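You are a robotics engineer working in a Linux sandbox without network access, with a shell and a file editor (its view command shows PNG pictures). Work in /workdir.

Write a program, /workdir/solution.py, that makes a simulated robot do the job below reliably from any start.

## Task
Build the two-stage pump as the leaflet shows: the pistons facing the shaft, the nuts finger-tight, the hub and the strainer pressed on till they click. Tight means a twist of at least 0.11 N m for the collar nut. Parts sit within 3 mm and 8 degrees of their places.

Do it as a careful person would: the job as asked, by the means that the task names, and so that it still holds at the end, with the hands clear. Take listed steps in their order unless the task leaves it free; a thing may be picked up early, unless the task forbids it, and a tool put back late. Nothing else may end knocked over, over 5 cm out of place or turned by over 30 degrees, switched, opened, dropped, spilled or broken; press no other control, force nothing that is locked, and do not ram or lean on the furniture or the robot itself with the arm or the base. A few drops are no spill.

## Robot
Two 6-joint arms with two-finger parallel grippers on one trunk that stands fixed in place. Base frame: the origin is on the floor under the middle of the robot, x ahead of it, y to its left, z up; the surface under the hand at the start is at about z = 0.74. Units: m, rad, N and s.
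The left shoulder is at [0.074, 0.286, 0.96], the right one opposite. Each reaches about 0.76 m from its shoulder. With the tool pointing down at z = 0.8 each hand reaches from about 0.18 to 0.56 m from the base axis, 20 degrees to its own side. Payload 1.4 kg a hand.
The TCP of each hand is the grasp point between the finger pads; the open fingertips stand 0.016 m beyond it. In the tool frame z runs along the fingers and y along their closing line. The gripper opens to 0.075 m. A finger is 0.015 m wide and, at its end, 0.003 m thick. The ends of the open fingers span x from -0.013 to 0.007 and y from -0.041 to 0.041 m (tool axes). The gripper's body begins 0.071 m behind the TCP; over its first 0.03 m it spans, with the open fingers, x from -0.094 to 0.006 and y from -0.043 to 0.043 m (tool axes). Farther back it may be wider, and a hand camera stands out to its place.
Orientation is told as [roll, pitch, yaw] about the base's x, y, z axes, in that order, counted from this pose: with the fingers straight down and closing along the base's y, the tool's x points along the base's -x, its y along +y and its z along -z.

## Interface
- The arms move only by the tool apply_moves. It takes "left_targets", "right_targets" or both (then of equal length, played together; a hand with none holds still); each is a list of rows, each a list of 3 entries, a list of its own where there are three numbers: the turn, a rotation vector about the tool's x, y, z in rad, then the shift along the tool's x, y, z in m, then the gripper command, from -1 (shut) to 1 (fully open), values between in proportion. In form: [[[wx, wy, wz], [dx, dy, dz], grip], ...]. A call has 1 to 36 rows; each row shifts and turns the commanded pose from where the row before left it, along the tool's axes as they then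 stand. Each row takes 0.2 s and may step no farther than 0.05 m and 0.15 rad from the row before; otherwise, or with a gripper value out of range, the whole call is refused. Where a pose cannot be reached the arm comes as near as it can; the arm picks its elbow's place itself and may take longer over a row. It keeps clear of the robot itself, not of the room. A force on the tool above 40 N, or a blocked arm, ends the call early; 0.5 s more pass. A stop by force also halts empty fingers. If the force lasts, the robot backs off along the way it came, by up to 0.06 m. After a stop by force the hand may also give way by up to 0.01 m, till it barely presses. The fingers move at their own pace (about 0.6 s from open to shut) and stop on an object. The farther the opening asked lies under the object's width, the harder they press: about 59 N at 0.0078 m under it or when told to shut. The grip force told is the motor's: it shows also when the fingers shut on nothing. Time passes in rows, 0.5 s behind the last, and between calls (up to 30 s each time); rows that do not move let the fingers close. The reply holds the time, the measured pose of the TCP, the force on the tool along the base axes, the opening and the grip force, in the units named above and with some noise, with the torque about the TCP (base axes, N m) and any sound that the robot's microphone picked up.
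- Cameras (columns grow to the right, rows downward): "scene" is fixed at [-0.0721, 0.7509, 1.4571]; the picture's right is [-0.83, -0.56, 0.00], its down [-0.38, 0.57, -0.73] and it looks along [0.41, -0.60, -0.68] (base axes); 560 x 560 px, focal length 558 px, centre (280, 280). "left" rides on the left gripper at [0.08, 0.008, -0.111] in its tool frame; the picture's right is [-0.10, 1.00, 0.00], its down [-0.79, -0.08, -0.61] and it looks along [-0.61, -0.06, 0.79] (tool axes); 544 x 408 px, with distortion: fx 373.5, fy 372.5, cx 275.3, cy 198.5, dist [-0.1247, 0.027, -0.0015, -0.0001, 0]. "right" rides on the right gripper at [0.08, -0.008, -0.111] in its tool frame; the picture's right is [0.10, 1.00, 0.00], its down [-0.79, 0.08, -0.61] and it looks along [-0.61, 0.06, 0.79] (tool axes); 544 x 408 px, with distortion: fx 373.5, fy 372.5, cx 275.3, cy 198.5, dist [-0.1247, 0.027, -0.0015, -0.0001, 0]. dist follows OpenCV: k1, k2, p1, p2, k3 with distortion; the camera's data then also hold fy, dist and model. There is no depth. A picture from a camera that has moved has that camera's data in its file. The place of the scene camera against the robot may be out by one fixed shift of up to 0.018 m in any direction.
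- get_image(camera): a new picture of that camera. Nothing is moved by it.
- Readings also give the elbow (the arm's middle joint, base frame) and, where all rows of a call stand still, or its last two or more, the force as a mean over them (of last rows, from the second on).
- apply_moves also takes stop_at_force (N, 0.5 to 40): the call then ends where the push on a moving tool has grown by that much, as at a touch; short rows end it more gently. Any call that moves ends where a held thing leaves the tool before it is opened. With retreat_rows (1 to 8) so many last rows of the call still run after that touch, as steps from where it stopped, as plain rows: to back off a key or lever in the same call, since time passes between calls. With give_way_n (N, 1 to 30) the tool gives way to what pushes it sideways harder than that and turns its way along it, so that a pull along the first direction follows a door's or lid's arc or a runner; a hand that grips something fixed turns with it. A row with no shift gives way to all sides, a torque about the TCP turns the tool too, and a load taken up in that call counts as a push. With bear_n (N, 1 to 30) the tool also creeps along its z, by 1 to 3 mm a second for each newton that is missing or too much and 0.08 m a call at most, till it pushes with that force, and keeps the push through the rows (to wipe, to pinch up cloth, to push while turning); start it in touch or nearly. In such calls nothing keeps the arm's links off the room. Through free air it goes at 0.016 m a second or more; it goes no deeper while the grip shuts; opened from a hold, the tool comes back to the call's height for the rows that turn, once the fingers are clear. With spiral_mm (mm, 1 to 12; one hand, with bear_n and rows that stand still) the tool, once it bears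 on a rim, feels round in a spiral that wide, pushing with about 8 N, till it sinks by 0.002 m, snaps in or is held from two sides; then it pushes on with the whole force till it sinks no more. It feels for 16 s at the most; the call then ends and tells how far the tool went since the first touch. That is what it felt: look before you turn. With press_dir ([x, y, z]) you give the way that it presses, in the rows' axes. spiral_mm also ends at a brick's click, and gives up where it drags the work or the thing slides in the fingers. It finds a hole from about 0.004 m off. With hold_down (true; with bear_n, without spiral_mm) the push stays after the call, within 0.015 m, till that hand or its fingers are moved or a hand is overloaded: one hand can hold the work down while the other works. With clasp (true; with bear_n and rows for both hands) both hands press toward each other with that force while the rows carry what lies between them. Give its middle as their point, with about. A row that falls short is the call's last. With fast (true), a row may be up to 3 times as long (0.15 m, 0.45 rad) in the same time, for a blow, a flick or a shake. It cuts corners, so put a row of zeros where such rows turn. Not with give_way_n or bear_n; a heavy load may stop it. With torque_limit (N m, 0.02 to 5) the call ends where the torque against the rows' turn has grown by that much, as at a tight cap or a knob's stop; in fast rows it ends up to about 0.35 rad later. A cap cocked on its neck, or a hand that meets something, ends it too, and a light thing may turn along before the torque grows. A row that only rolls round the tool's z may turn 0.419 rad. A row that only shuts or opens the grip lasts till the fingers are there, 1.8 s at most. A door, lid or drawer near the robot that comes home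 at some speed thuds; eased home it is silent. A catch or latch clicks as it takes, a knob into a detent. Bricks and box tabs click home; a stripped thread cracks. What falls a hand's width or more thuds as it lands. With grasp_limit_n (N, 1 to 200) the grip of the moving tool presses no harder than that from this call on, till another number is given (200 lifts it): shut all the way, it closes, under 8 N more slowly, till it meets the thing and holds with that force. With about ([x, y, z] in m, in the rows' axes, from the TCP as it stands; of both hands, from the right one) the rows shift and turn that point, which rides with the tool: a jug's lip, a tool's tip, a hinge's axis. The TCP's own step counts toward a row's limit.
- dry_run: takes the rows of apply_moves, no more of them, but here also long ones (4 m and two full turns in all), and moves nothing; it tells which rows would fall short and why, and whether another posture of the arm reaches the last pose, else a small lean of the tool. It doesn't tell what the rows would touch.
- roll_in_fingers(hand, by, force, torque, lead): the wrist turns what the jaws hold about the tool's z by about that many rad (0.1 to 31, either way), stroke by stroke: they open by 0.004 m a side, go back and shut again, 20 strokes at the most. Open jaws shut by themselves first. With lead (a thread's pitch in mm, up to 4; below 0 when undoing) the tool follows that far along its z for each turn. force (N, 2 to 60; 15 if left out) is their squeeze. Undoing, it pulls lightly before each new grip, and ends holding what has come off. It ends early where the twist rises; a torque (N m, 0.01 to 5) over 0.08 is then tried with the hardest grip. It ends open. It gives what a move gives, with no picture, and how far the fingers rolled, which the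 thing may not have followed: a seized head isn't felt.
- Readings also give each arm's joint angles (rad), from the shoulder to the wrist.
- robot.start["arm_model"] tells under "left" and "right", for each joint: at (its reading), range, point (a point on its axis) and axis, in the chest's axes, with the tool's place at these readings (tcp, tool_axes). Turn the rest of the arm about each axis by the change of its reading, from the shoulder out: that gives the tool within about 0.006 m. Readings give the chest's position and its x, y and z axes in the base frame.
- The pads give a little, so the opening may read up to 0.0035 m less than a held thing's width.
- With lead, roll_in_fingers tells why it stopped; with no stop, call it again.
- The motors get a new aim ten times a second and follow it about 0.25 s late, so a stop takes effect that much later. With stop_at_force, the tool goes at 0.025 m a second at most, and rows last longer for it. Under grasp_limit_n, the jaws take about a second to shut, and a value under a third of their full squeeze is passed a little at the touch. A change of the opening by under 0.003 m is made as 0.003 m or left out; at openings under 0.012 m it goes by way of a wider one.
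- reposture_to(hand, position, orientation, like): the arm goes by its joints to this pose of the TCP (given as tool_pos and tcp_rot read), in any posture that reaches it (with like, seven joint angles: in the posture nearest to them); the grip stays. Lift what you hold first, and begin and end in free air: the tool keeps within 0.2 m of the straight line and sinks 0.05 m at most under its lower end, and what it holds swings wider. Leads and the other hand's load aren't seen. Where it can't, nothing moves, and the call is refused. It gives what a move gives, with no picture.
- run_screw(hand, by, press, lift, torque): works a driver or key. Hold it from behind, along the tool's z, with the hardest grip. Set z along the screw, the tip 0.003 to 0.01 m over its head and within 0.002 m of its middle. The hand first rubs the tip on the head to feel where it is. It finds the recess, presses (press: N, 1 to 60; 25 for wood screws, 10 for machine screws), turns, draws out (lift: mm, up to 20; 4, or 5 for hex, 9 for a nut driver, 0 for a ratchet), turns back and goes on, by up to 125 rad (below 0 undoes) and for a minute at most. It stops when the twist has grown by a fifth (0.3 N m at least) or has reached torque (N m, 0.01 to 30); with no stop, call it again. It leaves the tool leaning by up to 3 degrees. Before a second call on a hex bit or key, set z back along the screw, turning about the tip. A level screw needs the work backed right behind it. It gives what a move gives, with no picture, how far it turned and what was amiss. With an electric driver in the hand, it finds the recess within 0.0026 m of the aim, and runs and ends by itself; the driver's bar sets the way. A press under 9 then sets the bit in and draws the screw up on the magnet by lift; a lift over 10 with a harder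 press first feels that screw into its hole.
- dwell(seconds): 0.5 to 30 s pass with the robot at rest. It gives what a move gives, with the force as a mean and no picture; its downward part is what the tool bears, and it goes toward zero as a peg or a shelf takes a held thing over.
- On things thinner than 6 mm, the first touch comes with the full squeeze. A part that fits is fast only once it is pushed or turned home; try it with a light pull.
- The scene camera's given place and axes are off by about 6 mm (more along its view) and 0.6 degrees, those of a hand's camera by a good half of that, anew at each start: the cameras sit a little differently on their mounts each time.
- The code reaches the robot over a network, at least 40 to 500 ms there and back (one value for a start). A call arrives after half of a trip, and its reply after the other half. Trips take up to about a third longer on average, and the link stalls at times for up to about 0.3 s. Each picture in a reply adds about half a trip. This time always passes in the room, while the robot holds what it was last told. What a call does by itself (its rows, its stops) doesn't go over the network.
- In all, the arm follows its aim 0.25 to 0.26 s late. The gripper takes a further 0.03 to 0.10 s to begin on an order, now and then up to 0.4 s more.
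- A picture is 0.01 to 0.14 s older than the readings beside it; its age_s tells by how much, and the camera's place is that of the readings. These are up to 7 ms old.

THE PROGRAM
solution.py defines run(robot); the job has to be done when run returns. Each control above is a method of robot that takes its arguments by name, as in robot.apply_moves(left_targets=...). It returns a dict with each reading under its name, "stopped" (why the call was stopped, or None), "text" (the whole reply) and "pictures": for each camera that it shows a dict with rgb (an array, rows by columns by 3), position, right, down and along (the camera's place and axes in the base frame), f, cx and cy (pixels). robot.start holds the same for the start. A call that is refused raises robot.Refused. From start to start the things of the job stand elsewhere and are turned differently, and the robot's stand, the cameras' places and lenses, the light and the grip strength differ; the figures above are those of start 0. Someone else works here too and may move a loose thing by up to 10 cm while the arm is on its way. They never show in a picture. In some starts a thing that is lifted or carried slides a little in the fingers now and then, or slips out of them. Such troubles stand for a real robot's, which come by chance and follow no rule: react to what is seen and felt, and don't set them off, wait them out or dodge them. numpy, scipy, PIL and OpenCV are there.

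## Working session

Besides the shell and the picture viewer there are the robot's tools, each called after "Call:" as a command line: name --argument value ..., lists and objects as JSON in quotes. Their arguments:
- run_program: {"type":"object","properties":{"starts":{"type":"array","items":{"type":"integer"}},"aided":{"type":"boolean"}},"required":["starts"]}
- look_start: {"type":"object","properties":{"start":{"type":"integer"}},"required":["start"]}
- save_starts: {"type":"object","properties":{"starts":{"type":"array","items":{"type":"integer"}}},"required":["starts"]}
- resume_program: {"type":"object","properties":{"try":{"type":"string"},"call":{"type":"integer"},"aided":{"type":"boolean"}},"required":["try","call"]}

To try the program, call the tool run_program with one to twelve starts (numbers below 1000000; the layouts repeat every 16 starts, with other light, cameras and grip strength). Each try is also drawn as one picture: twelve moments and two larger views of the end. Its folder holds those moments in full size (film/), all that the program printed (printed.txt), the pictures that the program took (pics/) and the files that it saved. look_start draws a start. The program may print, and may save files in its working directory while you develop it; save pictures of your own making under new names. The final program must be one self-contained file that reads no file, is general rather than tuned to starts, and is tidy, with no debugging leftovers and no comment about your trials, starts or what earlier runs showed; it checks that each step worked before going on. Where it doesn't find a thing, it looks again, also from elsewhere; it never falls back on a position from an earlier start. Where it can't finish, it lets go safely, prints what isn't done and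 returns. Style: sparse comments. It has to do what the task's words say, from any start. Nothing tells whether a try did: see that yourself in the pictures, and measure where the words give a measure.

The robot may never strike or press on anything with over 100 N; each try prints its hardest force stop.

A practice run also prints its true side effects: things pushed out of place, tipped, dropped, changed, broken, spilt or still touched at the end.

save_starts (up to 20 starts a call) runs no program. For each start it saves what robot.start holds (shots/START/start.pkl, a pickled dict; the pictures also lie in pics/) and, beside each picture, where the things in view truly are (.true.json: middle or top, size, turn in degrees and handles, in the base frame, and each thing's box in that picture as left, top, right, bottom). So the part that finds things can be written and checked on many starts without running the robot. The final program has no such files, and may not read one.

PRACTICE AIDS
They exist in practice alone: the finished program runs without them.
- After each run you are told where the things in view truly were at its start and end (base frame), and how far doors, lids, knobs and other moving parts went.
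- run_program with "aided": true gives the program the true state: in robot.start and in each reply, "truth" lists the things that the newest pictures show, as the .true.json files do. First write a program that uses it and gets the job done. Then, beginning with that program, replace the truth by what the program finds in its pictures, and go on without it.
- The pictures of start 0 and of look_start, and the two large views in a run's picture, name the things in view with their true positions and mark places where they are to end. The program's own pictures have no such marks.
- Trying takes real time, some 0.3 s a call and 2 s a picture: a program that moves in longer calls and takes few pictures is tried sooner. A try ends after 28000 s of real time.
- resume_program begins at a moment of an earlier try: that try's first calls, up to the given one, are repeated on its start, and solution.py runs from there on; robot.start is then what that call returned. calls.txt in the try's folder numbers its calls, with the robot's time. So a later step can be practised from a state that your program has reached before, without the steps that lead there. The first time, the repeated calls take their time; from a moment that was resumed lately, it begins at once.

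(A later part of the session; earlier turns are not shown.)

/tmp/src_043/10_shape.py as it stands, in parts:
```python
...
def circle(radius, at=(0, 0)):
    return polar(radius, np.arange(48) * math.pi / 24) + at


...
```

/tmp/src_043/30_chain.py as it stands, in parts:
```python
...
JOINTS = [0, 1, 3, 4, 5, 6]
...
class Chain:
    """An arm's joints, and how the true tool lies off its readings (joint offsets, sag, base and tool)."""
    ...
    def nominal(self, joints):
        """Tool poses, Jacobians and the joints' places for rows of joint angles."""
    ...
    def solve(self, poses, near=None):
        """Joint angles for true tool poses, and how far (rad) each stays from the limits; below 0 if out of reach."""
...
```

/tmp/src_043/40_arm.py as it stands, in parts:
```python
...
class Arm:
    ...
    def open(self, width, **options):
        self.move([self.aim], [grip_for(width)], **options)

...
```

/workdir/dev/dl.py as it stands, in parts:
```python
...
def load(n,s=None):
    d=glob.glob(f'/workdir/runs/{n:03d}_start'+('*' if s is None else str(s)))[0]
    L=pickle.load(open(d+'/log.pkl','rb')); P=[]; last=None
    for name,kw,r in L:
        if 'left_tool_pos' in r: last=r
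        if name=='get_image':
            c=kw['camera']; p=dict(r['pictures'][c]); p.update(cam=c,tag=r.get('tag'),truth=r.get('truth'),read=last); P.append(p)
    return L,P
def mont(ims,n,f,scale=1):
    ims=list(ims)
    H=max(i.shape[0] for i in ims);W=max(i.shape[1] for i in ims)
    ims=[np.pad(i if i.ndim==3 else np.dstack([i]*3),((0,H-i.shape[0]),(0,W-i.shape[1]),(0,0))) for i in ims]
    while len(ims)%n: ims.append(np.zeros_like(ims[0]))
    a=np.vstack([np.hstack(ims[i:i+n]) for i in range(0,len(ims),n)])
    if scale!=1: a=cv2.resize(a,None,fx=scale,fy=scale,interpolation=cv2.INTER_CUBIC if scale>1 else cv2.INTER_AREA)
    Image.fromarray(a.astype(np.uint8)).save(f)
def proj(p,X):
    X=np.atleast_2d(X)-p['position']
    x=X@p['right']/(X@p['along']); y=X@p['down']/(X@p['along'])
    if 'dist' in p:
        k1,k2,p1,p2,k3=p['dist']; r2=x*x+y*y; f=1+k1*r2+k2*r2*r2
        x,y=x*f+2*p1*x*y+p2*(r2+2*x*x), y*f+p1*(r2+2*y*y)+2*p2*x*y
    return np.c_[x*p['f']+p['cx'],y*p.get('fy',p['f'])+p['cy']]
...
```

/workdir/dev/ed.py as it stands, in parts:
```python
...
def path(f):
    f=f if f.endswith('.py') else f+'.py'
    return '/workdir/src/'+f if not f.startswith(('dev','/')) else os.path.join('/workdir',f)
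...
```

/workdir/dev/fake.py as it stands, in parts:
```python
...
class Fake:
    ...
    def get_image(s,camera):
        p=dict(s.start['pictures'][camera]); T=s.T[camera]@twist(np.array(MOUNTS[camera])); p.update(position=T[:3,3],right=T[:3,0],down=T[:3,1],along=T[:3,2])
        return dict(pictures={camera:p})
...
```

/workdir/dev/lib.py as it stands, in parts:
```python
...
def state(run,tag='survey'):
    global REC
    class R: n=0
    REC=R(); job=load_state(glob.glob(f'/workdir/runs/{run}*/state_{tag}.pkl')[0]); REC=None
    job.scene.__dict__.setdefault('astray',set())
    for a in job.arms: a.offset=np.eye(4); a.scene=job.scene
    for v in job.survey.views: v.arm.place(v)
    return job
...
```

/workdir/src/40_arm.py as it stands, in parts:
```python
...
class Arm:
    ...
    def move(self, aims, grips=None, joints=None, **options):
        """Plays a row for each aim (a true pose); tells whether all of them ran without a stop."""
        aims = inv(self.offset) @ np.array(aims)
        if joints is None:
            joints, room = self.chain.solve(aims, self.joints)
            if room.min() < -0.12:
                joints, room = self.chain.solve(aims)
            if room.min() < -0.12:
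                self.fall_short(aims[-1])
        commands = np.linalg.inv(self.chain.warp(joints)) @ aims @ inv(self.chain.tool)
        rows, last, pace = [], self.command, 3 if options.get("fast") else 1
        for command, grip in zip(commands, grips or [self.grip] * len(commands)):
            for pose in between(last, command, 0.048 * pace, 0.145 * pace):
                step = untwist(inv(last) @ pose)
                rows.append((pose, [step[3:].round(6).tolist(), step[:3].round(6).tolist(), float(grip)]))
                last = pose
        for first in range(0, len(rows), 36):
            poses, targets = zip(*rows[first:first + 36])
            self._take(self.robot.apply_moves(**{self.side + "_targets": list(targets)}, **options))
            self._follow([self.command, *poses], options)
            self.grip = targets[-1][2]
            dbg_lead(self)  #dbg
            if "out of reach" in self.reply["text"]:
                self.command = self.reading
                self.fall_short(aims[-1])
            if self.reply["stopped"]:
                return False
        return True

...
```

```bash
cd /workdir/dev && cat > t69.py <<'EOF'
from fake import *
r=Fake(2); m=r.start['arm_model']['right']
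for k in ('at','range','point','axis','tcp'): print(k,np.round(m[k],3).tolist())
for run,lo,hi in (('043_start66',586,588),('042_start61',158,165),('042_start50',577,584)):
    j=state(run,'survey'); a=j.arms[1]
    for f in sorted(glob.glob(f'../runs/{run}/v/*.pkl')):
        n=int(os.path.basename(f)[:4])
        if lo<=n<=hi:
            d=pickle.load(open(f,'rb')); T=d['tool']; q,room=a.chain.solve(T); _,_,pts=a.chain.nominal(q)
            print(run,n,d['tag'],'z',T[:3,2].round(2),'x',T[:3,0].round(2),'p',T[:3,3].round(3),'q',q.round(2),'room',room.round(2)); print(pts[0].round(3).tolist(), 'pump',d['pump'][:2,3])
EOF
python t69.py
```

```text
at [0.513, 0.227, 0.0, 1.502, 1.415, 1.576, 0.508]
range [[-2.583, 3.019], [-1.536, 2.059], [0.0, 0.0], [0.035, 3.054], [-1.536, 1.536], [0.035, 3.107], [-2.059, 2.059]]
point [[0.06, -0.3, -0.041], [0.077, -0.29, 0.0], [0.077, -0.29, 0.0], [0.129, -0.261, 0.257], [0.348, -0.138, 0.278], [0.382, -0.118, 0.204], [0.348, -0.138, 0.169]]
axis [[0.0, 0.0, 1.0], [-0.491, 0.871, 0.0], [0.0, 0.0, 0.0], [-0.491, 0.871, 0.0], [-0.491, 0.871, 0.0], [-0.871, -0.491, 0.002], [0.001, -0.005, -1.0]]
tcp [0.304, -0.139, 0.038]
043_start66 587 held z [ 0.03 -0.47 -0.88] x [-0.02 -0.88  0.47] p [ 0.38 -0.14  0.77] q [[ 0.7   0.95  1.49  1.1   1.96 -0.74]] room [0.34]
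[[0.06, -0.3, 0.919], [0.075, -0.287, 0.96], [0.239, -0.148, 1.114], [0.394, -0.016, 0.966], [0.401, -0.011, 0.883], [0.372, -0.053, 0.868]] pump [0.46 0.06]
042_start61 159 held z [-0.05  0.52 -0.86] x [ 0.24 -0.82 -0.51] p [ 0.25 -0.02  0.77] q [[ 0.92  0.4   2.33 -0.05  1.17 -0.87]] room [0.07]
[[0.06, -0.3, 0.919], [0.072, -0.284, 0.96], [0.134, -0.201, 1.203], [0.226, -0.08, 1.001], [0.267, -0.025, 0.953], [0.243, -0.034, 0.906]] pump [0.45 0.03]
042_start61 161 held z [-0.52  0.73 -0.45] x [-0.25  0.37  0.9 ] p [0.28 0.01 0.83] q [[0.54 0.89 1.78 0.67 0.44 1.31]] room [0.31]
[[0.06, -0.3, 0.919], [0.077, -0.29, 0.96], [0.252, -0.185, 1.127], [0.394, -0.1, 0.936], [0.415, -0.087, 0.856], [0.363, -0.081, 0.849]] pump [0.45 0.03]
042_start50 578 held z [ 0.43 -0.08 -0.9 ] x [ 0.88 -0.18  0.44] p [0.45 0.11 0.87] q [[ 0.96  1.06  0.81  1.15  1.98 -1.97]] room [-0.01]
[[0.06, -0.3, 0.919], [0.071, -0.283, 0.96], [0.203, -0.094, 1.089], [0.347, 0.112, 1.073], [0.374, 0.151, 1.004], [0.365, 0.114, 0.967]] pump [0.46 0.06]
042_start50 580 held z [ 0.03 -0.42 -0.9 ] x [ 0.02 -0.9   0.43] p [ 0.38 -0.14  0.77] q [[ 0.69  0.94  1.48  1.08  1.92 -0.81]] room [0.36]
[[0.06, -0.3, 0.919], [0.075, -0.287, 0.96], [0.239, -0.151, 1.116], [0.399, -0.018, 0.973], [0.407, -0.011, 0.89], [0.378, -0.051, 0.872]] pump [0.46 0.06]
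```

```bash
cd /workdir && cat > solution.py <<'EOF'
import pickle
def run(robot):
    r = robot.dwell(seconds=0.5)
    pics = {c: robot.get_image(camera=c)["pictures"][c] for c in ("scene", "left")}
    pickle.dump((r, pics, robot.start), open("snap.pkl", "wb"))
    print(r["text"][-400:])
EOF
```

```text
(no output)
```

Call:
resume_program --try "042_start61" --call 167

```text
start 61: the program ran to its end; ended at 383 s after 3 calls; force stops 0; side effects: tp shaft is still touched; tp strainer is still touched; picture: runs/044_start61/film.png
truly, at the start (base frame, m): drive shaft middle [0.267, 0.073, 0.79], turned 112.0 degrees; idler gear middle [0.528, 0.068, 0.771], turned 133.0 degrees; port plate middle [0.306, 0.505, 0.749], turned -30.0 degrees; eccentric bearing middle [0.4, -0.282, 0.747], turned 95.0 degrees; piston element middle [0.346, -0.103, 0.753], turned 3.0 degrees; piston element middle [0.243, -0.084, 0.753], turned -86.0 degrees; piston element middle [0.306, -0.342, 0.753], turned 159.0 degrees; bearing carrier middle [0.566, 0.382, 0.749], turned -139.0 degrees; shaft bearing middle [0.427, -0.174, 0.745], turned 92.0 degrees; bronze spacer middle [0.665, -0.138, 0.745], turned 12.0 degrees; drive spider middle [0.354, -0.218, 0.745], turned -168.0 degrees; collar nut middle [0.326, -0.024, 0.748], turned -146.0 degrees; collar nut middle [0.29, -0.069, 0.748], turned -178.0 degrees; collar nut middle [0.479, -0.219, 0.748], turned -15.0 degrees; coupling hub middle [0.51, -0.142, 0.752], turned 56.0 degrees; suction strainer middle [0.452, -0.059, 0.766], turned -60.0 degrees
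truly, at the end (base frame, m): drive shaft middle [0.286, 0.034, 0.793], turned 157.0 degrees; idler gear middle [0.45, 0.02, 0.781], turned 132.0 degrees; port plate middle [0.306, 0.505, 0.749], turned -30.0 degrees; piston element middle [0.243, -0.084, 0.753], turned -86.0 degrees; piston element middle [0.306, -0.342, 0.753], turned 159.0 degrees; bearing carrier middle [0.566, 0.382, 0.749], turned -139.0 degrees; shaft bearing middle [0.427, -0.174, 0.745], turned 92.0 degrees; bronze spacer middle [0.665, -0.138, 0.745], turned 12.0 degrees; collar nut middle [0.326, -0.024, 0.748], turned -146.0 degrees; coupling hub middle [0.51, -0.142, 0.752], turned 56.0 degrees; suction strainer middle [0.455, -0.059, 0.766], turned -61.0 degrees; gear board middle [0.44, 0.24, 0.75], turned -90.0 degrees
[-0.1, 2.4, 2.2]
right_mean force: [-0.34, 0.54, 2.28]
right_wrist_torque: [0.1, -0.23, 0.0]
right_opening: 0.0142
right_grip_force: 53.5
right_joint angles: [0.532, 0.965, 0.0, 1.747, 0.644, 0.375, 1.251]
right_elbow: [0.2642, -0.18, 1.1099]
the right forearm leant on something, up to 16 N
chest position: [-0.0003, -0.0, 0.96]
chest axes: [[1.0, 0.0, 0.0002], [0.0, 1.0, 0.0], [-0.0002, 0.0, 1.0]]
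```

Call:
resume_program --try "043_start66" --call 593

```text
start 66: the program ran to its end; ended at 1269 s after 3 calls; force stops 0; side effects: tp nut is still touched; tp nut is still touched; picture: runs/045_start66/film.png
truly, at the start (base frame, m): drive shaft middle [0.605, 0.165, 0.79], turned 75.0 degrees; idler gear middle [0.276, -0.01, 0.761], turned 53.0 degrees; port plate middle [0.354, 0.367, 0.749], turned -74.0 degrees; eccentric bearing middle [0.384, -0.078, 0.747], turned 81.0 degrees; piston element middle [0.28, 0.193, 0.753], turned -62.0 degrees; piston element middle [0.418, -0.39, 0.753], turned -43.0 degrees; piston element middle [0.353, -0.173, 0.753], turned -76.0 degrees; bearing carrier middle [0.567, 0.422, 0.749], turned 84.0 degrees; shaft bearing middle [0.579, -0.057, 0.745], turned -5.0 degrees; bronze spacer middle [0.492, -0.139, 0.745], turned 177.0 degrees; drive spider middle [0.505, -0.227, 0.745], turned -55.0 degrees; collar nut middle [0.468, -0.343, 0.748], turned 170.0 degrees; collar nut middle [0.251, -0.275, 0.748], turned -115.0 degrees; collar nut middle [0.346, -0.021, 0.748], turned 88.0 degrees; coupling hub middle [0.353, -0.269, 0.752], turned -20.0 degrees; suction strainer middle [0.245, 0.302, 0.766], turned -105.0 degrees
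truly, at the end (base frame, m): drive shaft middle [0.45, 0.05, 0.811], turned 42.0 degrees; port plate middle [0.45, 0.049, 0.793], turned -90.0 degrees; piston element middle [0.486, 0.029, 0.805], turned -30.0 degrees; piston element middle [0.45, 0.092, 0.805], turned 90.0 degrees; piston element middle [0.413, 0.029, 0.805], turned -150.0 degrees; bearing carrier middle [0.44, 0.044, 0.828], turned 30.0 degrees; shaft bearing middle [0.579, -0.057, 0.745], turned -5.0 degrees; bronze spacer middle [0.492, -0.139, 0.745], turned 177.0 degrees; drive spider middle [0.505, -0.227, 0.745], turned -55.0 degrees; collar nut middle [0.409, 0.026, 0.834], turned 53.0 degrees; collar nut middle [0.368, -0.148, 0.752], turned -63.0 degrees; collar nut middle [0.491, 0.026, 0.834], turned -63.0 degrees; coupling hub middle [0.353, -0.269, 0.752], turned -20.0 degrees; gear board middle [0.44, 0.24, 0.75], turned -90.0 degrees

right_mean force: [-0.41, -1.59, 4.08]
right_wrist_torque: [0.08, -0.14, -0.03]
right_opening: 0.012
right_grip_force: 50.9
right_joint angles: [0.703, 0.986, 0.0, 1.44, 1.105, 1.958, -0.737]
right_elbow: [0.243, -0.1447, 1.1061]
the right forearm leant on something, up to 15 N
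chest position: [-0.0002, -0.0002, 0.9599]
chest axes: [[1.0, 0.0, 0.0002], [0.0, 1.0, 0.0001], [-0.0002, -0.0001, 1.0]]
```

```bash
cd /workdir/dev && cat > t70.py <<'EOF'
from lib import *
ims=[]
for run,c,r in (('044_start61',(.37,-.07,.87),95),('045_start66',(.39,-.04,.87),95)):
    rep,pics,st=pickle.load(open(f'../runs/{run}/snap.pkl','rb')); p=pics['scene']
    s0=pickle.load(open('../shots/%d/start.pkl'%(int(run[-2:])%16),'rb')); ch=Chain(st if 'arm_model' in st else s0,'right')
    q=np.array(rep['right_joint angles'])[JOINTS]; T,J,pts=ch.nominal(q[None]); pts=pts[0]; ax=J[0,3:].T
    S=4; im=cv2.resize(p['rgb'],None,fx=S,fy=S,interpolation=cv2.INTER_CUBIC); p={k:np.array(v) for k,v in p.items()}
    px=lambda X:((proj(p,X)+.5)*S).round().astype(np.int32)
    for k in (3,4,5):
        for t in np.arange(-.06,.061,.02): cv2.circle(im,tuple(px(pts[k]+ax[k]*t)[0].tolist()),4 if abs(t)<1e-6 else 2,[(255,0,0),(0,255,0),(0,128,255)][k-3],-1)
    cv2.circle(im,tuple(px(T[0,:3,3])[0].tolist()),4,(255,255,0),-1)
    u=px(np.array(c))[0]; ims.append(im[u[1]-r*S:u[1]+r*S,u[0]-r*S:u[0]+r*S]); print(pts.round(3),ax.round(2))
mont(ims,2,'../tmp/v.png')
EOF
python t70.py
```

```text
[[ 0.06 -0.3   0.92]
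 [ 0.08 -0.29  0.96]
 [ 0.26 -0.18  1.11]
 [ 0.4  -0.1   0.91]
 [ 0.42 -0.09  0.83]
 [ 0.37 -0.08  0.83]] [[-0.    0.    1.  ]
 [-0.51  0.86 -0.  ]
 [-0.51  0.86 -0.  ]
 [-0.51  0.86 -0.  ]
 [-0.84 -0.5   0.21]
 [-0.54  0.76 -0.36]]
[[ 0.06 -0.3   0.92]
 [ 0.07 -0.29  0.96]
 [ 0.24 -0.14  1.11]
 [ 0.4  -0.01  0.96]
 [ 0.41 -0.01  0.88]
 [ 0.38 -0.05  0.86]] [[-0.   -0.    1.  ]
 [-0.65  0.76 -0.  ]
 [-0.65  0.76 -0.  ]
 [-0.65  0.76 -0.  ]
 [-0.71 -0.6   0.38]
 [-0.02 -0.52 -0.86]]
```

View /workdir/tmp/v.png

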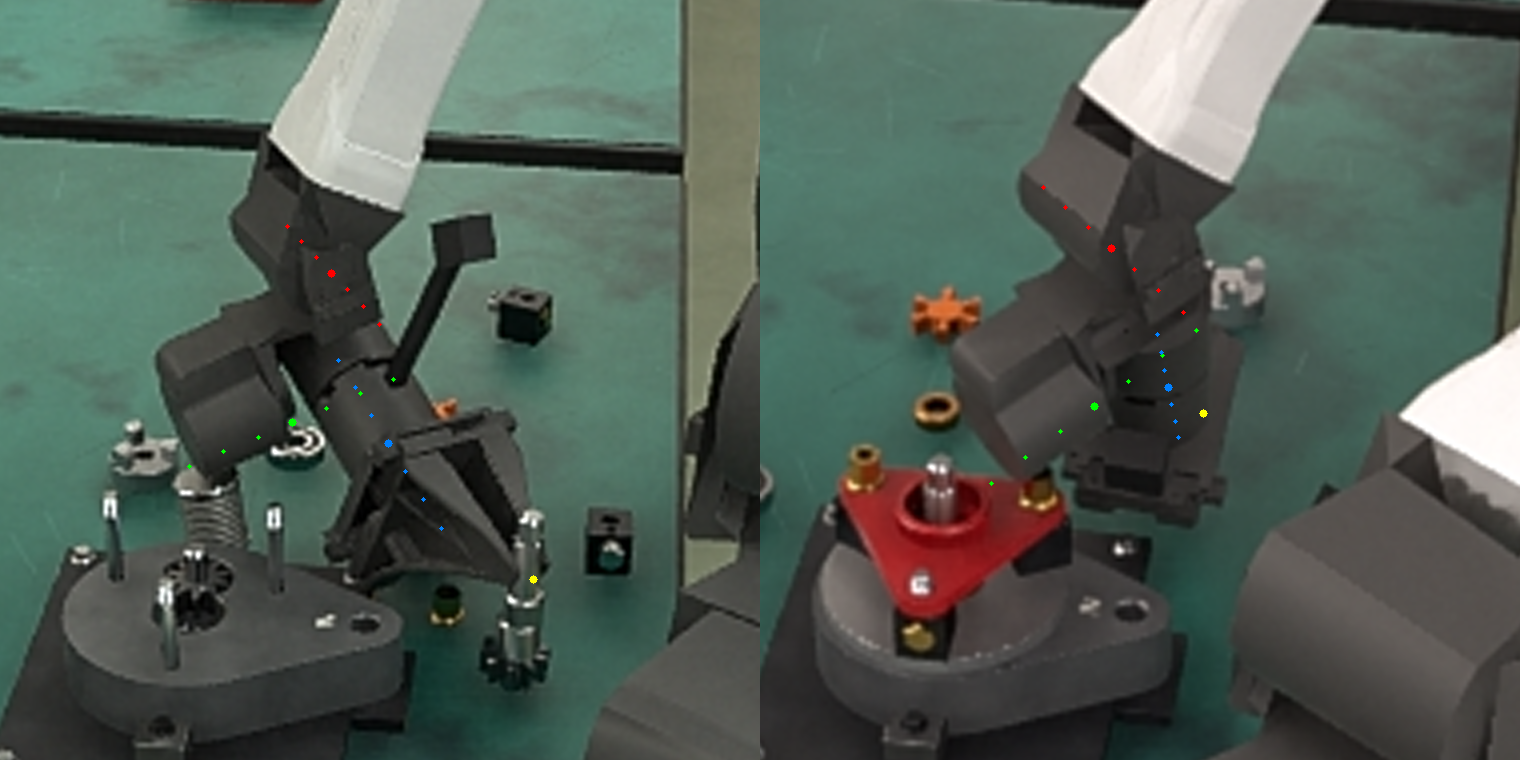

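```bash
cd /workdir && grep -E "^(70[6-9]|71[0-9]) " -A1 runs/043_start67/mycalls.txt | grep -v "^--" | sed 's/apply_moves//; s/cpu.*sim [0-9.]*//; s/.press_dir.: \[[^]]*\]//' | cut -c1-200;  awk '$1+0>=700 && $1+0<=722' runs/043_start67/log.txt | cut -c1-170; echo; grep -E "^(93[2-8]) " -A1 runs/035_start42/mycalls.txt | grep -v "^--" | sed 's/apply_moves//; s/cpu.*sim [0-9.]*//; s/.press_dir.: \[[^]]*\]//' | cut -c1-200; awk '$1+0>=930 && $1+0<=945' runs/035_start42/log.txt | cut -c1-170
```

```text
706  left rows 1 {}  | [0.3112, 0.0024, 0.834] [-1.4, 0.8, -0.2] [0.03, -0.01, -0.02] op 0.0346 |  
      lead [6.4 -9.3 5.6 3.9 3.9 -1.0]
707  left rows 1 {}  | [0.3112, 0.0024, 0.834] [-0.7, 1.1, 0.2] [-0.01, 0.04, -0.04] op 0.0346 |  
      lead [6.8 -9.4 5.7 4.3 4.6 -0.5]
708 get_image  rows 0 {'camera': 'left'}  | None None None op None |  
709  left rows 1 {}  | [0.3116, 0.0017, 0.8354] [0.3, -0.2, 0.8] [0.03, 0.02, 0.0] op 0.0346 |  
      lead [6.9 -9.0 4.4 -0.9 -0.9 -5.0]
710  left rows 1 {}  | [0.3104, 0.0032, 0.8328] [0.8, 0.2, -0.8] [0.02, 0.03, 0.03] op 0.0346 |  
      lead [8.3 -10.3 5.8 -6.6 -4.6 -9.6]
711  left rows 1 {}  | [0.3118, 0.0041, 0.8328] [-0.7, 0.3, -1.0] [0.05, -0.01, 0.01] op 0.0346 |  
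      lead [7.9 -11.8 6.6 -10.1 -6.2 -5.9]
712  left rows 1 {}  | [0.3125, 0.0018, 0.834] [1.7, -1.7, -1.3] [0.0, 0.03, -0.02] op 0.0346 |  
      lead [7.4 -10.5 6.2 -6.8 -1.0 -5.7]
713  left rows 8 {'bear_n': 6, }  | [0.3123, 0.0034, 0.8195] [-4.9, 3.8, 15.9] [0.17, 0.14, 0.02] op 0.0348 |  
      lead [8.2 -11.2 -7.1 -5.4 -3.6 -7.0]
714  left rows 7 {'bear_n': 28, }  | [0.3117, 0.0043, 0.8148] [-8.1, 8.0, 28.2] [0.17, 0.14, 0.03] op 0.0348 |  ['heard: snap']
      lead [9.2 -11.9 -13.2 -8.9 -8.7 -5.8]
715  left rows 1 {}  | [0.3122, 0.0041, 0.822] [4.0, -3.4, -3.3] [-0.09, -0.13, 0.02] op 0.0348 |  ['heard: pop']
      lead [-0.5 0.3 -4.4 30.3 26.5 -0.5]
716  left rows 1 {}  | [0.3061, 0.0125, 0.8229] [0.4, 0.1, 0.1] [-0.06, -0.06, 0.01] op 0.0427 |  
      lead [5.5 -8.2 -5.2 4.5 2.9 -4.2]
717  left rows 2 {}  | [0.3052, 0.0142, 0.8523] [-0.1, -0.3, -1.7] [-0.01, -0.03, -0.01] op 0.0427 |  
      lead [6.7 -9.3 -4.9 2.5 1.6 -4.4]
718  left rows 6 {}  | [0.3047, 0.0153, 0.8557] [-0.6, 0.1, 1.9] [0.06, 0.01, -0.01] op 0.0746 |  
      lead [7.6 -9.6 -8.1 1.3 0.1 -4.8]
719  left rows 3 {}  | [0.3051, 0.0164, 0.8553] [0.1, -0.2, 0.7] [0.03, -0.02, 0.02] op 0.0746 |  
      lead [7.4 -10.8 -7.4 0.6 -0.4 -6.8]
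 703   pump 0.511 508 [0.9 -2.6 -0.1 4.7 8.7 -0.7] [0.3 0.4 0.2 3.1 3.1 4.2]
 703   held 0.576 142 [0.031 -0.010 -0.005 0.449 -0.293 -0.000] slid 0.576 wide 0.543 [4.2 -0.1 -1.5 1.8 -20.1 -0.0]
 703   align [1.3 -3.8 1.6 3.6 10.8 -0.4]
 708   pump 0.515 524 [0.2 -0.1 0.0 1.3 1.9 2.2] [0.3 0.4 0.2 3.1 3.2 4.1]
 708   held 0.52 156 [-0.065 0.004 0.022 0.472 -0.094 -0.000] slid 0.521 wide 0.518 [3.9 -0.2 -1.4 0.9 -18.3 -0.0]
 708   align [0.1 -0.9 -0.2 0.6 2.3 1.4]
 713   press 1.79 [1.1 -3.0 -0.2 2.2 2.5 -1.1] [-4.9 3.8 15.9] 
 714   home -1.71 [-8.1 8.0 28.2] heard: snap
 720   pump 0.506 563 [0.2 0.3 0.3 -0.6 1.4 7.0] [0.3 0.5 0.3 3.1 2.9 4.1]
 720   fitted suction strainer 0.431 191 [0.4 -0.0 0.7 3.4 13.7 -0.0] [-87.7 -0.2 33.3 6.9 12.4 -523.6]
 720 STATE 15 real 2234 s sim 1.74e+03
 720 drive spider right 1.54 True tool [13.9 0.0] [0.481 -0.360 0.746] 40

932  left rows 1 {}  | [0.411, 0.0475, 0.8356] [-1.3, 1.5, -2.0] [0.03, 0.0, -0.01] op 0.0344 |  
      lead [-0.8 -1.2 1.9 -3.3 4.2 -3.7]
933  left rows 9 {'bear_n': 6, }  | [0.4112, 0.0473, 0.8191] [-1.0, 0.4, 7.7] [-0.04, -0.44, -0.03] op 0.0344 |  
      lead [-0.7 -1.3 -2.8 -3.3 4.2 -3.7]
934  left rows 7 {'bear_n': 28, }  | [0.4108, 0.0488, 0.8155] [-4.1, 2.1, 26.9] [-0.1, -0.72, 0.02] op 0.0344 |  
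      lead [-0.2 -3.0 -12.4 -11.3 8.4 -5.3]
935  left rows 7 {'bear_n': 30, }  | [0.4104, 0.0495, 0.8125] [-6.6, 1.8, 27.6] [-0.51, -1.46, 0.1] op 0.0344 |  ['heard: snap']
      lead [0.1 -3.7 -12.8 -14.3 7.7 -5.6]
936  left rows 1 {}  | [0.4121, 0.0494, 0.818] [-1.3, -1.6, 11.7] [0.09, -0.01, -0.04] op 0.0344 |  ['heard: pop']
      lead [-1.7 0.1 -2.7 4.6 6.6 -4.0]
937  left rows 1 {}  | [0.4128, 0.0491, 0.8179] [-3.9, -0.5, 8.6] [-0.08, -0.81, 0.02] op 0.0422 |  
      lead [-2.5 0.4 -2.7 6.8 10.0 -4.1]
938  left rows 2 {}  | [0.4093, 0.0524, 0.8394] [0.1, -1.1, -1.3] [0.01, -0.02, -0.03] op 0.0422 |  
      lead [0.9 -2.7 5.3 -1.0 -1.0 -5.1]
 933   press 0.69 [-0.6 0.3 0.1 -0.5 1.6 -1.3] [-1.0 0.4 7.7] 
 934   home -0.987 [-4.1 2.1 26.9] 
 935   home -3.91 [-6.6 1.8 27.6] heard: snap
 940   pump 0.413 652 [0.2 0.8 -1.1 -0.5 -7.3 5.8] [0.3 0.3 0.3 2.1 3.0 2.1]
 940   fitted suction strainer 0.407 247 [-0.1 0.2 0.2 -11.4 -9.2 -0.0] [-87.7 0.0 32.8 -16.5 4.0 -1832.6]
 940 STATE 15 real 2193 s sim 1.66e+03
 940 drive spider right 2.86 True tool [27.8 0.0] [0.568 -0.249 0.746] 40
 943   seen drive spider [-1.8 -0.5 0.0 -0.0 0.0 -1.1]
 945   part 0.565 0.543 339 [0.119 -0.765 0.778 -0.000 -0.000 -0.863]
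```

```bash
cd /workdir && ls && wc -l src/* && cat mk && cat src/40_arm.py
```

```text
dev
mk
pics
runs
shots
solution.py
src
start0
tmp
   112 src/00_base.py
   210 src/10_shape.py
   190 src/20_view.py
   114 src/25_parts.py
   124 src/30_chain.py
   297 src/40_arm.py
   293 src/50_scene.py
   249 src/55_detect.py
   282 src/60_plan.py
   251 src/70_survey.py
   390 src/75_handle.py
   122 src/77_nuts.py
   168 src/80_job.py
  2802 total
#!/bin/bash
# ./mk [dbg DRIVER] [-r RUN:TAG]   or   ./mk final
cd /workdir; python - "$@" <<'P'
import glob,sys,re,symtable,builtins,pickle
a=sys.argv[1:]; res=None
if '-r' in a:
    i=a.index('-r'); run,tag=a[i+1].split(':'); del a[i:i+2]
    d=glob.glob('/workdir/runs/%s*'%(run if '_' in run else '%03d_'%int(run)))[0]; res=f'{d}/state_{tag}.pkl'
    print(d.split('/')[-1],[l for l in open(d+'/log.txt') if 'STATE %s '%tag in l])
stop=99
if '-s' in a:
    i=a.index('-s'); stop=int(a[i+1]); del a[i:i+2]
final=a==['final']
parts=[open(f).read().strip('\n') for f in sorted(glob.glob('src/*.py'))+([] if final else ['dev/%s.py'%x for x in a])]
s='\n\n\n'.join(parts)+'\n'
s=''.join(l for l in s.splitlines(True) if not l.rstrip().endswith('#dbg')) if final else s+'RESUME=%r\nSTOP=%r\n'%(res,stop)
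t=symtable.symtable(s,'s','exec'); g={x.get_name() for x in t.get_symbols() if x.is_assigned() or x.is_imported()}|set(dir(builtins))|({'CALLS'} if not final else set())
def walk(t):
    for x in t.get_symbols():
        if x.is_global() and x.get_name() not in g and not x.is_declared_global() and x.get_name()!='JOB': print('UNDEFINED',t.get_name(),x.get_name())
    for c in t.get_children(): walk(c)
walk(t); open('solution.py','w').write(s); print(s.count('\n'),'lines')
P
# ---------------------------------------------------------------- an arm with its gripper and camera

SPAN = 0.075
MARGIN, HEADROOM = 10, 8 * MM
TIP = 0.0155
STIFFNESS, RIGIDITY = 2000.0, 10000.0
MOUNTS = {"left": [0.0806, 0.0077, -0.1108, -0.4957, -0.5469, 1.6021],
          "right": [0.0806, -0.0077, -0.1108, -0.5330, -0.4832, 1.4163]}
FINGERS = {side: Shape(finger(side)) for side in (1, -1)}
FINGER_SKINS = {side: np.vstack([shape.skin(5), shape.points[shape.points[:, 2] > 0]]) + Z * MM
                for side, shape in FINGERS.items()}
BODY_SKIN = Shape([Prism(box(-94, 7, -46, 46), -101, -69), Prism(box(-78, 7, -30, 30), -70, -55),
                   Prism(circle(33, (-43, 0)), -220, -100), Prism(box(58, 104, -26, 26), -140, -95),
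                   Prism(box(-20, 70, -20, 20), -150, -112)], step=8, cell=2).skin(8)


def hand_cloud(opening):
    return np.vstack([BODY_SKIN] + [skin + Y * side * opening / 2 for side, skin in FINGER_SKINS.items()])


def grip_for(width):
    return min(2 * width / SPAN - 1, 1)


def between(start, goal, step=0.03, angle=0.12):
    """Poses along the straight way to the goal."""
    gap = gaps(goal[None], start[None])[0]
    count = int(max(norm(gap[:3]) / step, norm(gap[3:]) / angle)) + 1
    return [turned(shifted(start, gap[:3] * k / count), gap[3:] * k / count) for k in range(1, count + 1)]


class Arm:
    def __init__(self, robot, side, scene):
        self.robot, self.side, self.scene, self.chain = robot, side, scene, Chain(robot.start, side)
        self.heard, self.failures = "", []
        self._take(robot.start)
        self.command, self.grip, self.offset = self.reading, 1.0, np.eye(4)
        self.told_mount = self.mount = twist(np.array(MOUNTS[side]))
        self.load, self.hold, self.width, self.passing, self.squeeze = None, None, 0.0, 0.0, 200

    def _take(self, reply):
        side = self.side
        self.reply, self.reading = reply, read_pose(reply, side)
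        self.joints = np.array(reply[side + "_joint angles"])[JOINTS]
        self.opening, self.force = reply[side + "_opening"], np.array(reply[side + "_wrist_force"])
        self.heard += str(reply.get("heard", ""))

    @property
    def pose(self):
        return self.offset @ self.chain.true(self.reading, self.joints)

    @property
    def aim(self):
        return self.offset @ self.chain.true(self.command, self.joints)

    def cloud(self):
        """Points on the hand and on what it holds, in the tool frame."""
        held = [carry(self.hold, self.load.kind.cloud)] if self.load else []
        return np.vstack([hand_cloud(self.opening)] + held)

    def move(self, aims, grips=None, joints=None, **options):
        """Plays a row for each aim (a true pose); tells whether all of them ran without a stop."""
        aims = inv(self.offset) @ np.array(aims)
        if joints is None:
            joints, room = self.chain.solve(aims, self.joints)
            if room.min() < -0.12:
                joints, room = self.chain.solve(aims)
            if room.min() < -0.12:
                self.fall_short(aims[-1])
        commands = np.linalg.inv(self.chain.warp(joints)) @ aims @ inv(self.chain.tool)
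        rows, last, pace = [], self.command, 3 if options.get("fast") else 1
        for command, grip in zip(commands, grips or [self.grip] * len(commands)):
            for pose in between(last, command, 0.048 * pace, 0.145 * pace):
                step = untwist(inv(last) @ pose)
                rows.append((pose, [step[3:].round(6).tolist(), step[:3].round(6).tolist(), float(grip)]))
                last = pose
        for first in range(0, len(rows), 36):
            poses, targets = zip(*rows[first:first + 36])
            self._take(self.robot.apply_moves(**{self.side + "_targets": list(targets)}, **options))
            self._follow([self.command, *poses], options)
            self.grip = targets[-1][2]
            dbg_lead(self)  #dbg
            if "out of reach" in self.reply["text"]:
                self.command = self.reading
                self.fall_short(aims[-1])
            if self.reply["stopped"]:
                return False
        return True

    def fall_short(self, goal):
        self.failures.append(goal)
        raise Trouble(f"the {self.side} arm can't reach there")

    def _follow(self, path, options):
        """Reckons where a call has left the commanded pose."""
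        self.command = path[-1]
        if self.reply["stopped"]:
            path = np.array([pose for start, end in zip(path, path[1:]) for pose in [start, *between(start, end, MM, 0.01)]])
            self.command = path[norm(gaps(path, self.reading[None]) * [1, 1, 1, 0.1, 0.1, 0.1]).argmin()]
        gap = self.reading[:3, 3] - self.command[:3, 3]
        if "press_dir" in options:
            way = self.command[:3, :3] @ options["press_dir"]
            lead = way * max(self.force[2] - 2, 0) / STIFFNESS
            self.command = shifted(self.command, lead + (gap if "spiral_mm" in options else way * (gap @ way)))
        elif self.reply["stopped"] and norm(gap) > 5 * MM:
            self.command = self.reading

    def shift(self, vector, step=0.02, **options):
        return self.move(between(self.aim, shifted(self.aim, vector), step), **options)

    def rise(self, height):
        """Goes straight up, as far as the arm reaches."""
        aims = np.array(between(self.aim, shifted(self.aim, Z * height), 0.01))
        able = np.cumprod(self.chain.solve(inv(self.offset) @ aims, self.joints)[1] > -0.09).astype(bool)
        if able.any():
            self.move(aims[able][::-2][::-1])

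    def gap(self, goal):
        return gaps(goal[None], self.pose[None])[0]

    def nudge(self, goal, gain=1.0, **options):
        """Moves the command by what the readings say is still missing to the goal."""
        gap = self.gap(goal) * gain
        if self.force[2] > 7 and "stop_at_force" not in options:
            gap[2] = max(gap[2], 0)
        return self.move(between(self.aim, turned(shifted(self.aim, gap[:3]), gap[3:]), 0.008, 0.08), **options)

    def settle(self, goal, within=0.6 * MM, tries=5):
        """Works against the joints' friction till the readings put the tool at the goal."""
        for attempt in range(tries):
            gap = self.gap(goal)
            if norm(gap[:3] * [1, 1, 0.4]) < within and norm(gap[3:]) < 15 * within:
                break
            self.nudge(goal, 0.9 if attempt < 2 else 0.6)

    def sink(self, goal, within=0.7 * MM):
        """Goes down to the goal, ready to stop at a touch; tells how far above it the tool has stayed."""
        stops = 0
        for attempt, gain in enumerate((1, 1, 0.7, 0.7, 0.5, 0.5, 0.5)):
            if stops > 1 or norm(self.gap(goal)[:3] * [1, 1, 0.7]) < within * (1 + 0.6 * max(attempt - 2, 0)):
                break
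            stops += not self.nudge(goal, gain, stop_at_force=7)
        return -self.gap(goal)[2]

    def press(self, force, depth=0.0, aims=None, **options):
        """Lets the tool creep straight down, for about that depth or through those aims, to bear with that force."""
        aims = aims or [self.aim] * min(int(max(depth, 0) / 0.003) + 4, 36)
        return self.move(aims, bear_n=force, press_dir=(self.aim[:3, :3].T @ -Z).round(5).tolist(), **options)

    def relax(self):
        self.move([shifted(self.pose, Z * max(self.force[2], 0) / RIGIDITY)])

    def tug(self):
        """Pulls lightly upward and gives in again; tells whether what the hand holds is fast."""
        self.relax()
        low = self.pose[2, 3]
        for step in (5.5, 3, 3, 3, 3):
            self.shift(Z * step * MM)
            note("  tug", (self.pose[2, 3] - low) * 1e3, self.force, self.opening * 1e3)  #dbg
            if self.pose[2, 3] - low > 3.5 * MM:
                return False
            if self.force[2] < -6.5:
                break
        self.shift(Z * self.force[2] / STIFFNESS)
        return True

    def open(self, width, **options):
        self.move([self.aim], [grip_for(width)], **options)

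    def shut(self, force=200):
        self.open(0, **({} if force == self.squeeze else {"grasp_limit_n": force}))
        self.squeeze = force

    def take(self, part, hold, grasp):
        self.load, self.hold = part, hold
        self.width, self.passing = min(self.opening, grasp.width), min(grasp.opening, self.opening + 8 * MM)

    @property
    def holding(self):
        return self.opening > max(self.width - 6 * MM, self.width / 2)

    @property
    def clicked(self):
        return "snap" in self.heard or "click" in self.heard

    def check_load(self):
        if self.load and not self.holding:
            raise Trouble(f"the {self.load.kind.name} has slipped out")

    def adjust(self, view, fit, keep=True):
        """Takes a fit of fixed things, made about the tool, as a correction of where the tool is."""
        seen = inv(fit.move) @ view.tool
        if keep:
            self.chain.learn(view.joints, view.reading, seen, fit.info)
        modelled = self.chain.true(view.reading, view.joints)
        gap = np.linalg.solve(fit.info + np.diag(sizes(1.2, 0.2) ** -2), fit.info @ gaps(seen[None], modelled[None])[0])
        self.offset = turned(shifted(modelled, gap[:3]), gap[3:]) @ inv(modelled)
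        self.place(view)

    def look(self):
        view = View(self.robot.get_image(camera=self.side)["pictures"][self.side])
        view.arm, view.joints, view.opening = self, self.joints, self.opening
        view.reading = view.told @ inv(self.told_mount)
        self.place(view)
        return view

    def place(self, view):
        """Gives a view the camera pose that the present calibration implies, and masks the fingers in it."""
        view.pose = self.mount
        mask = np.zeros(view.rgb.shape[:2], np.uint8)
        for side, shape in FINGERS.items():
            for wedge in shape.pieces:
                pixels = view.pixels(wedge.corners() * MM + Y * side * view.opening / 2)
                cv2.fillConvexPoly(mask, cv2.convexHull(np.round(pixels).astype(np.int32)), 1)
        view.blocked = cv2.dilate(mask, np.ones((5, 5), np.uint8)) > 0
        view.tool = self.offset @ self.chain.true(view.reading, view.joints)
        view.pose = view.tool @ self.mount

    def find_mount(self, views):
        """Finds how the camera really sits from the edges of the fingers."""
        sights = []
        for view in views:
            view.pose = self.told_mount
            view.blocked = np.zeros_like(view.blocked)
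            sights += [(view, shape, frame(Y * side * view.opening / 2), ()) for side, shape in FINGERS.items()]
        starts = [np.r_[0, 0, depth, 0, 0, 0] for depth in (0, 0.006, -0.006)]
        fit = best_fit(sights, self.told_mount, sizes((2, 2, 5), 0.2), (22, 12, 8, 5, 3, 2), starts)
        self.mount = inv(fit.move) @ self.told_mount
        for view in views:
            self.place(view)
        return fit.quality

    def route(self, goal, relief, cloud):
        """Poses and joint angles of a way to the goal: straight up, over everything, straight down.
        Also tells how many of them lead up. None if there is no such way."""
        chain, start = self.chain, self.chain.true(self.command, self.joints)
        (last,), (room,) = chain.solve(goal)
        (first,), (cramped,) = chain.solve(start, self.joints)
        ways = [(tuck, *berth) for berth in ((16, 0.022), (13, 0.015), (MARGIN, HEADROOM)) for tuck in (0, 0.3, 0.6, 1)]
        for tuck, margin, headroom in ways if room > -0.05 else ():
            shares = np.linspace(0, 1, int(np.abs(last - first).max() / 0.09 + 14 * tuck) + 3)[:, None]
            joints = first + (last - first) * shares
            joints[:, 1:5] += tuck * np.sin(math.pi * shares) * ([0.25, 1.45, 1.2, 1.57] - joints[:, 1:5])
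            readings = chain.nominal(joints)[0]
            poses = chain.warp(joints) @ readings @ chain.tool
            poses[0], poses[-1] = start, goal
            beside, above, _ = trunk_gaps(readings)
            rise = np.maximum(relief.rise(poses, cloud, margin), np.where(beside < 0.012, -above, -1).max(1))
            heights = poses[:, 2, 3].copy()
            lowest = np.r_[heights[0], np.full(len(heights) - 2, heights[[0, -1]].min()), heights[-1]]
            heights = np.maximum(maximum_filter1d(heights + rise + headroom, 3), lowest if self.load else heights)
            for k in range(len(heights)):
                heights = np.maximum(heights, heights[k] - 0.025 * np.abs(np.arange(len(heights)) - k))
            poses[:, 2, 3] = heights
            up, down = between(start, poses[0], 0.02), between(poses[-1], goal, 0.02)
            poses = np.array(up + list(poses) + [poses[-1]] + down)
            joints = np.vstack([[first] * len(up), joints, [last] * (len(down) + 1)])
            joints, room = chain.solve(poses, joints)
            if room.min() > max(min(cramped - 0.01, -0.07), -0.3):
                return poses, joints, len(up) + 1
        return None

    def draw_in(self):
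        """Gives an arm near its limits more room, by a small move that meets nothing; tells whether it did."""
        start, inward = self.aim, unit((self.chain.shoulder - self.aim[:3, 3]) * [1, 1, 0])
        ends = [turned(shifted(start, inward * back + Z * up), np.cross(Z, inward) * lean)
                for back in (0, 0.02, 0.045, -0.03) for up in (0, 0.02, 0.045) for lean in (0, 0.2, 0.4, -0.25)]
        ways = [np.array([start, *between(start, end, 0.006, 0.05), shifted(end, Z * 0.06)]) for end in ends]
        joints, rooms = zip(*(self.chain.solve(inv(self.offset) @ way, self.joints) for way in ways))
        if not self.scene.parts or rooms[0].min() > 0.05:
            return False
        worth = np.array([np.minimum(room[-2:], 0.3).sum() - 0.01 * len(room) for room in rooms])
        relief, cloud = self.scene.relief([self.load]), self.cloud()
        for k in np.argsort(-worth)[:(worth > worth[0]).sum()]:
            rises = np.array([relief.rise(ways[k], cloud, margin) for margin in (1.5, 6)])
            if rooms[k][:-1].min() > min(rooms[k][0], 0) - 0.03 and (rises < np.maximum(rises[:, :1], -7 * MM) + MM).all():
                note("  draw in", gaps(ends[k][None], start[None])[0] * 1e3, rooms[0], rooms[k][-2:])  #dbg
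                return self.move(ways[k][1:-1], joints=joints[k][1:-1])
        return False

    def travel(self, goal, relief, opening=None):
        """Goes to the goal; the fingers take a new opening once they are clear of everything."""
        self.offset, cloud, grip = np.eye(4), self.cloud(), self.grip
        if opening is not None:
            cloud, grip = np.vstack([cloud, hand_cloud(min(opening, SPAN))]), grip_for(opening)
        for attempt in range(4):
            if (way := self.route(goal, relief, cloud)) or attempt > 2 or not self.draw_in():
                break
        poses, joints, rising = way or self.fall_short(goal)
        grips = [self.grip] * rising + [grip] * (len(poses) - rising)
        if self.move(poses, grips, joints) and norm(self.gap(goal)[:3]) > 0.012:
            self.move([self.aim] * 3)
        if self.reply["stopped"] or norm(self.gap(goal)[:3]) > 0.025:
            self.command = self.reading
            self.check_load()
            raise Trouble(f"the {self.side} arm didn't arrive")
        self.command = self.command @ twist(untwist(inv(self.command) @ self.reading) * 0.3)
```

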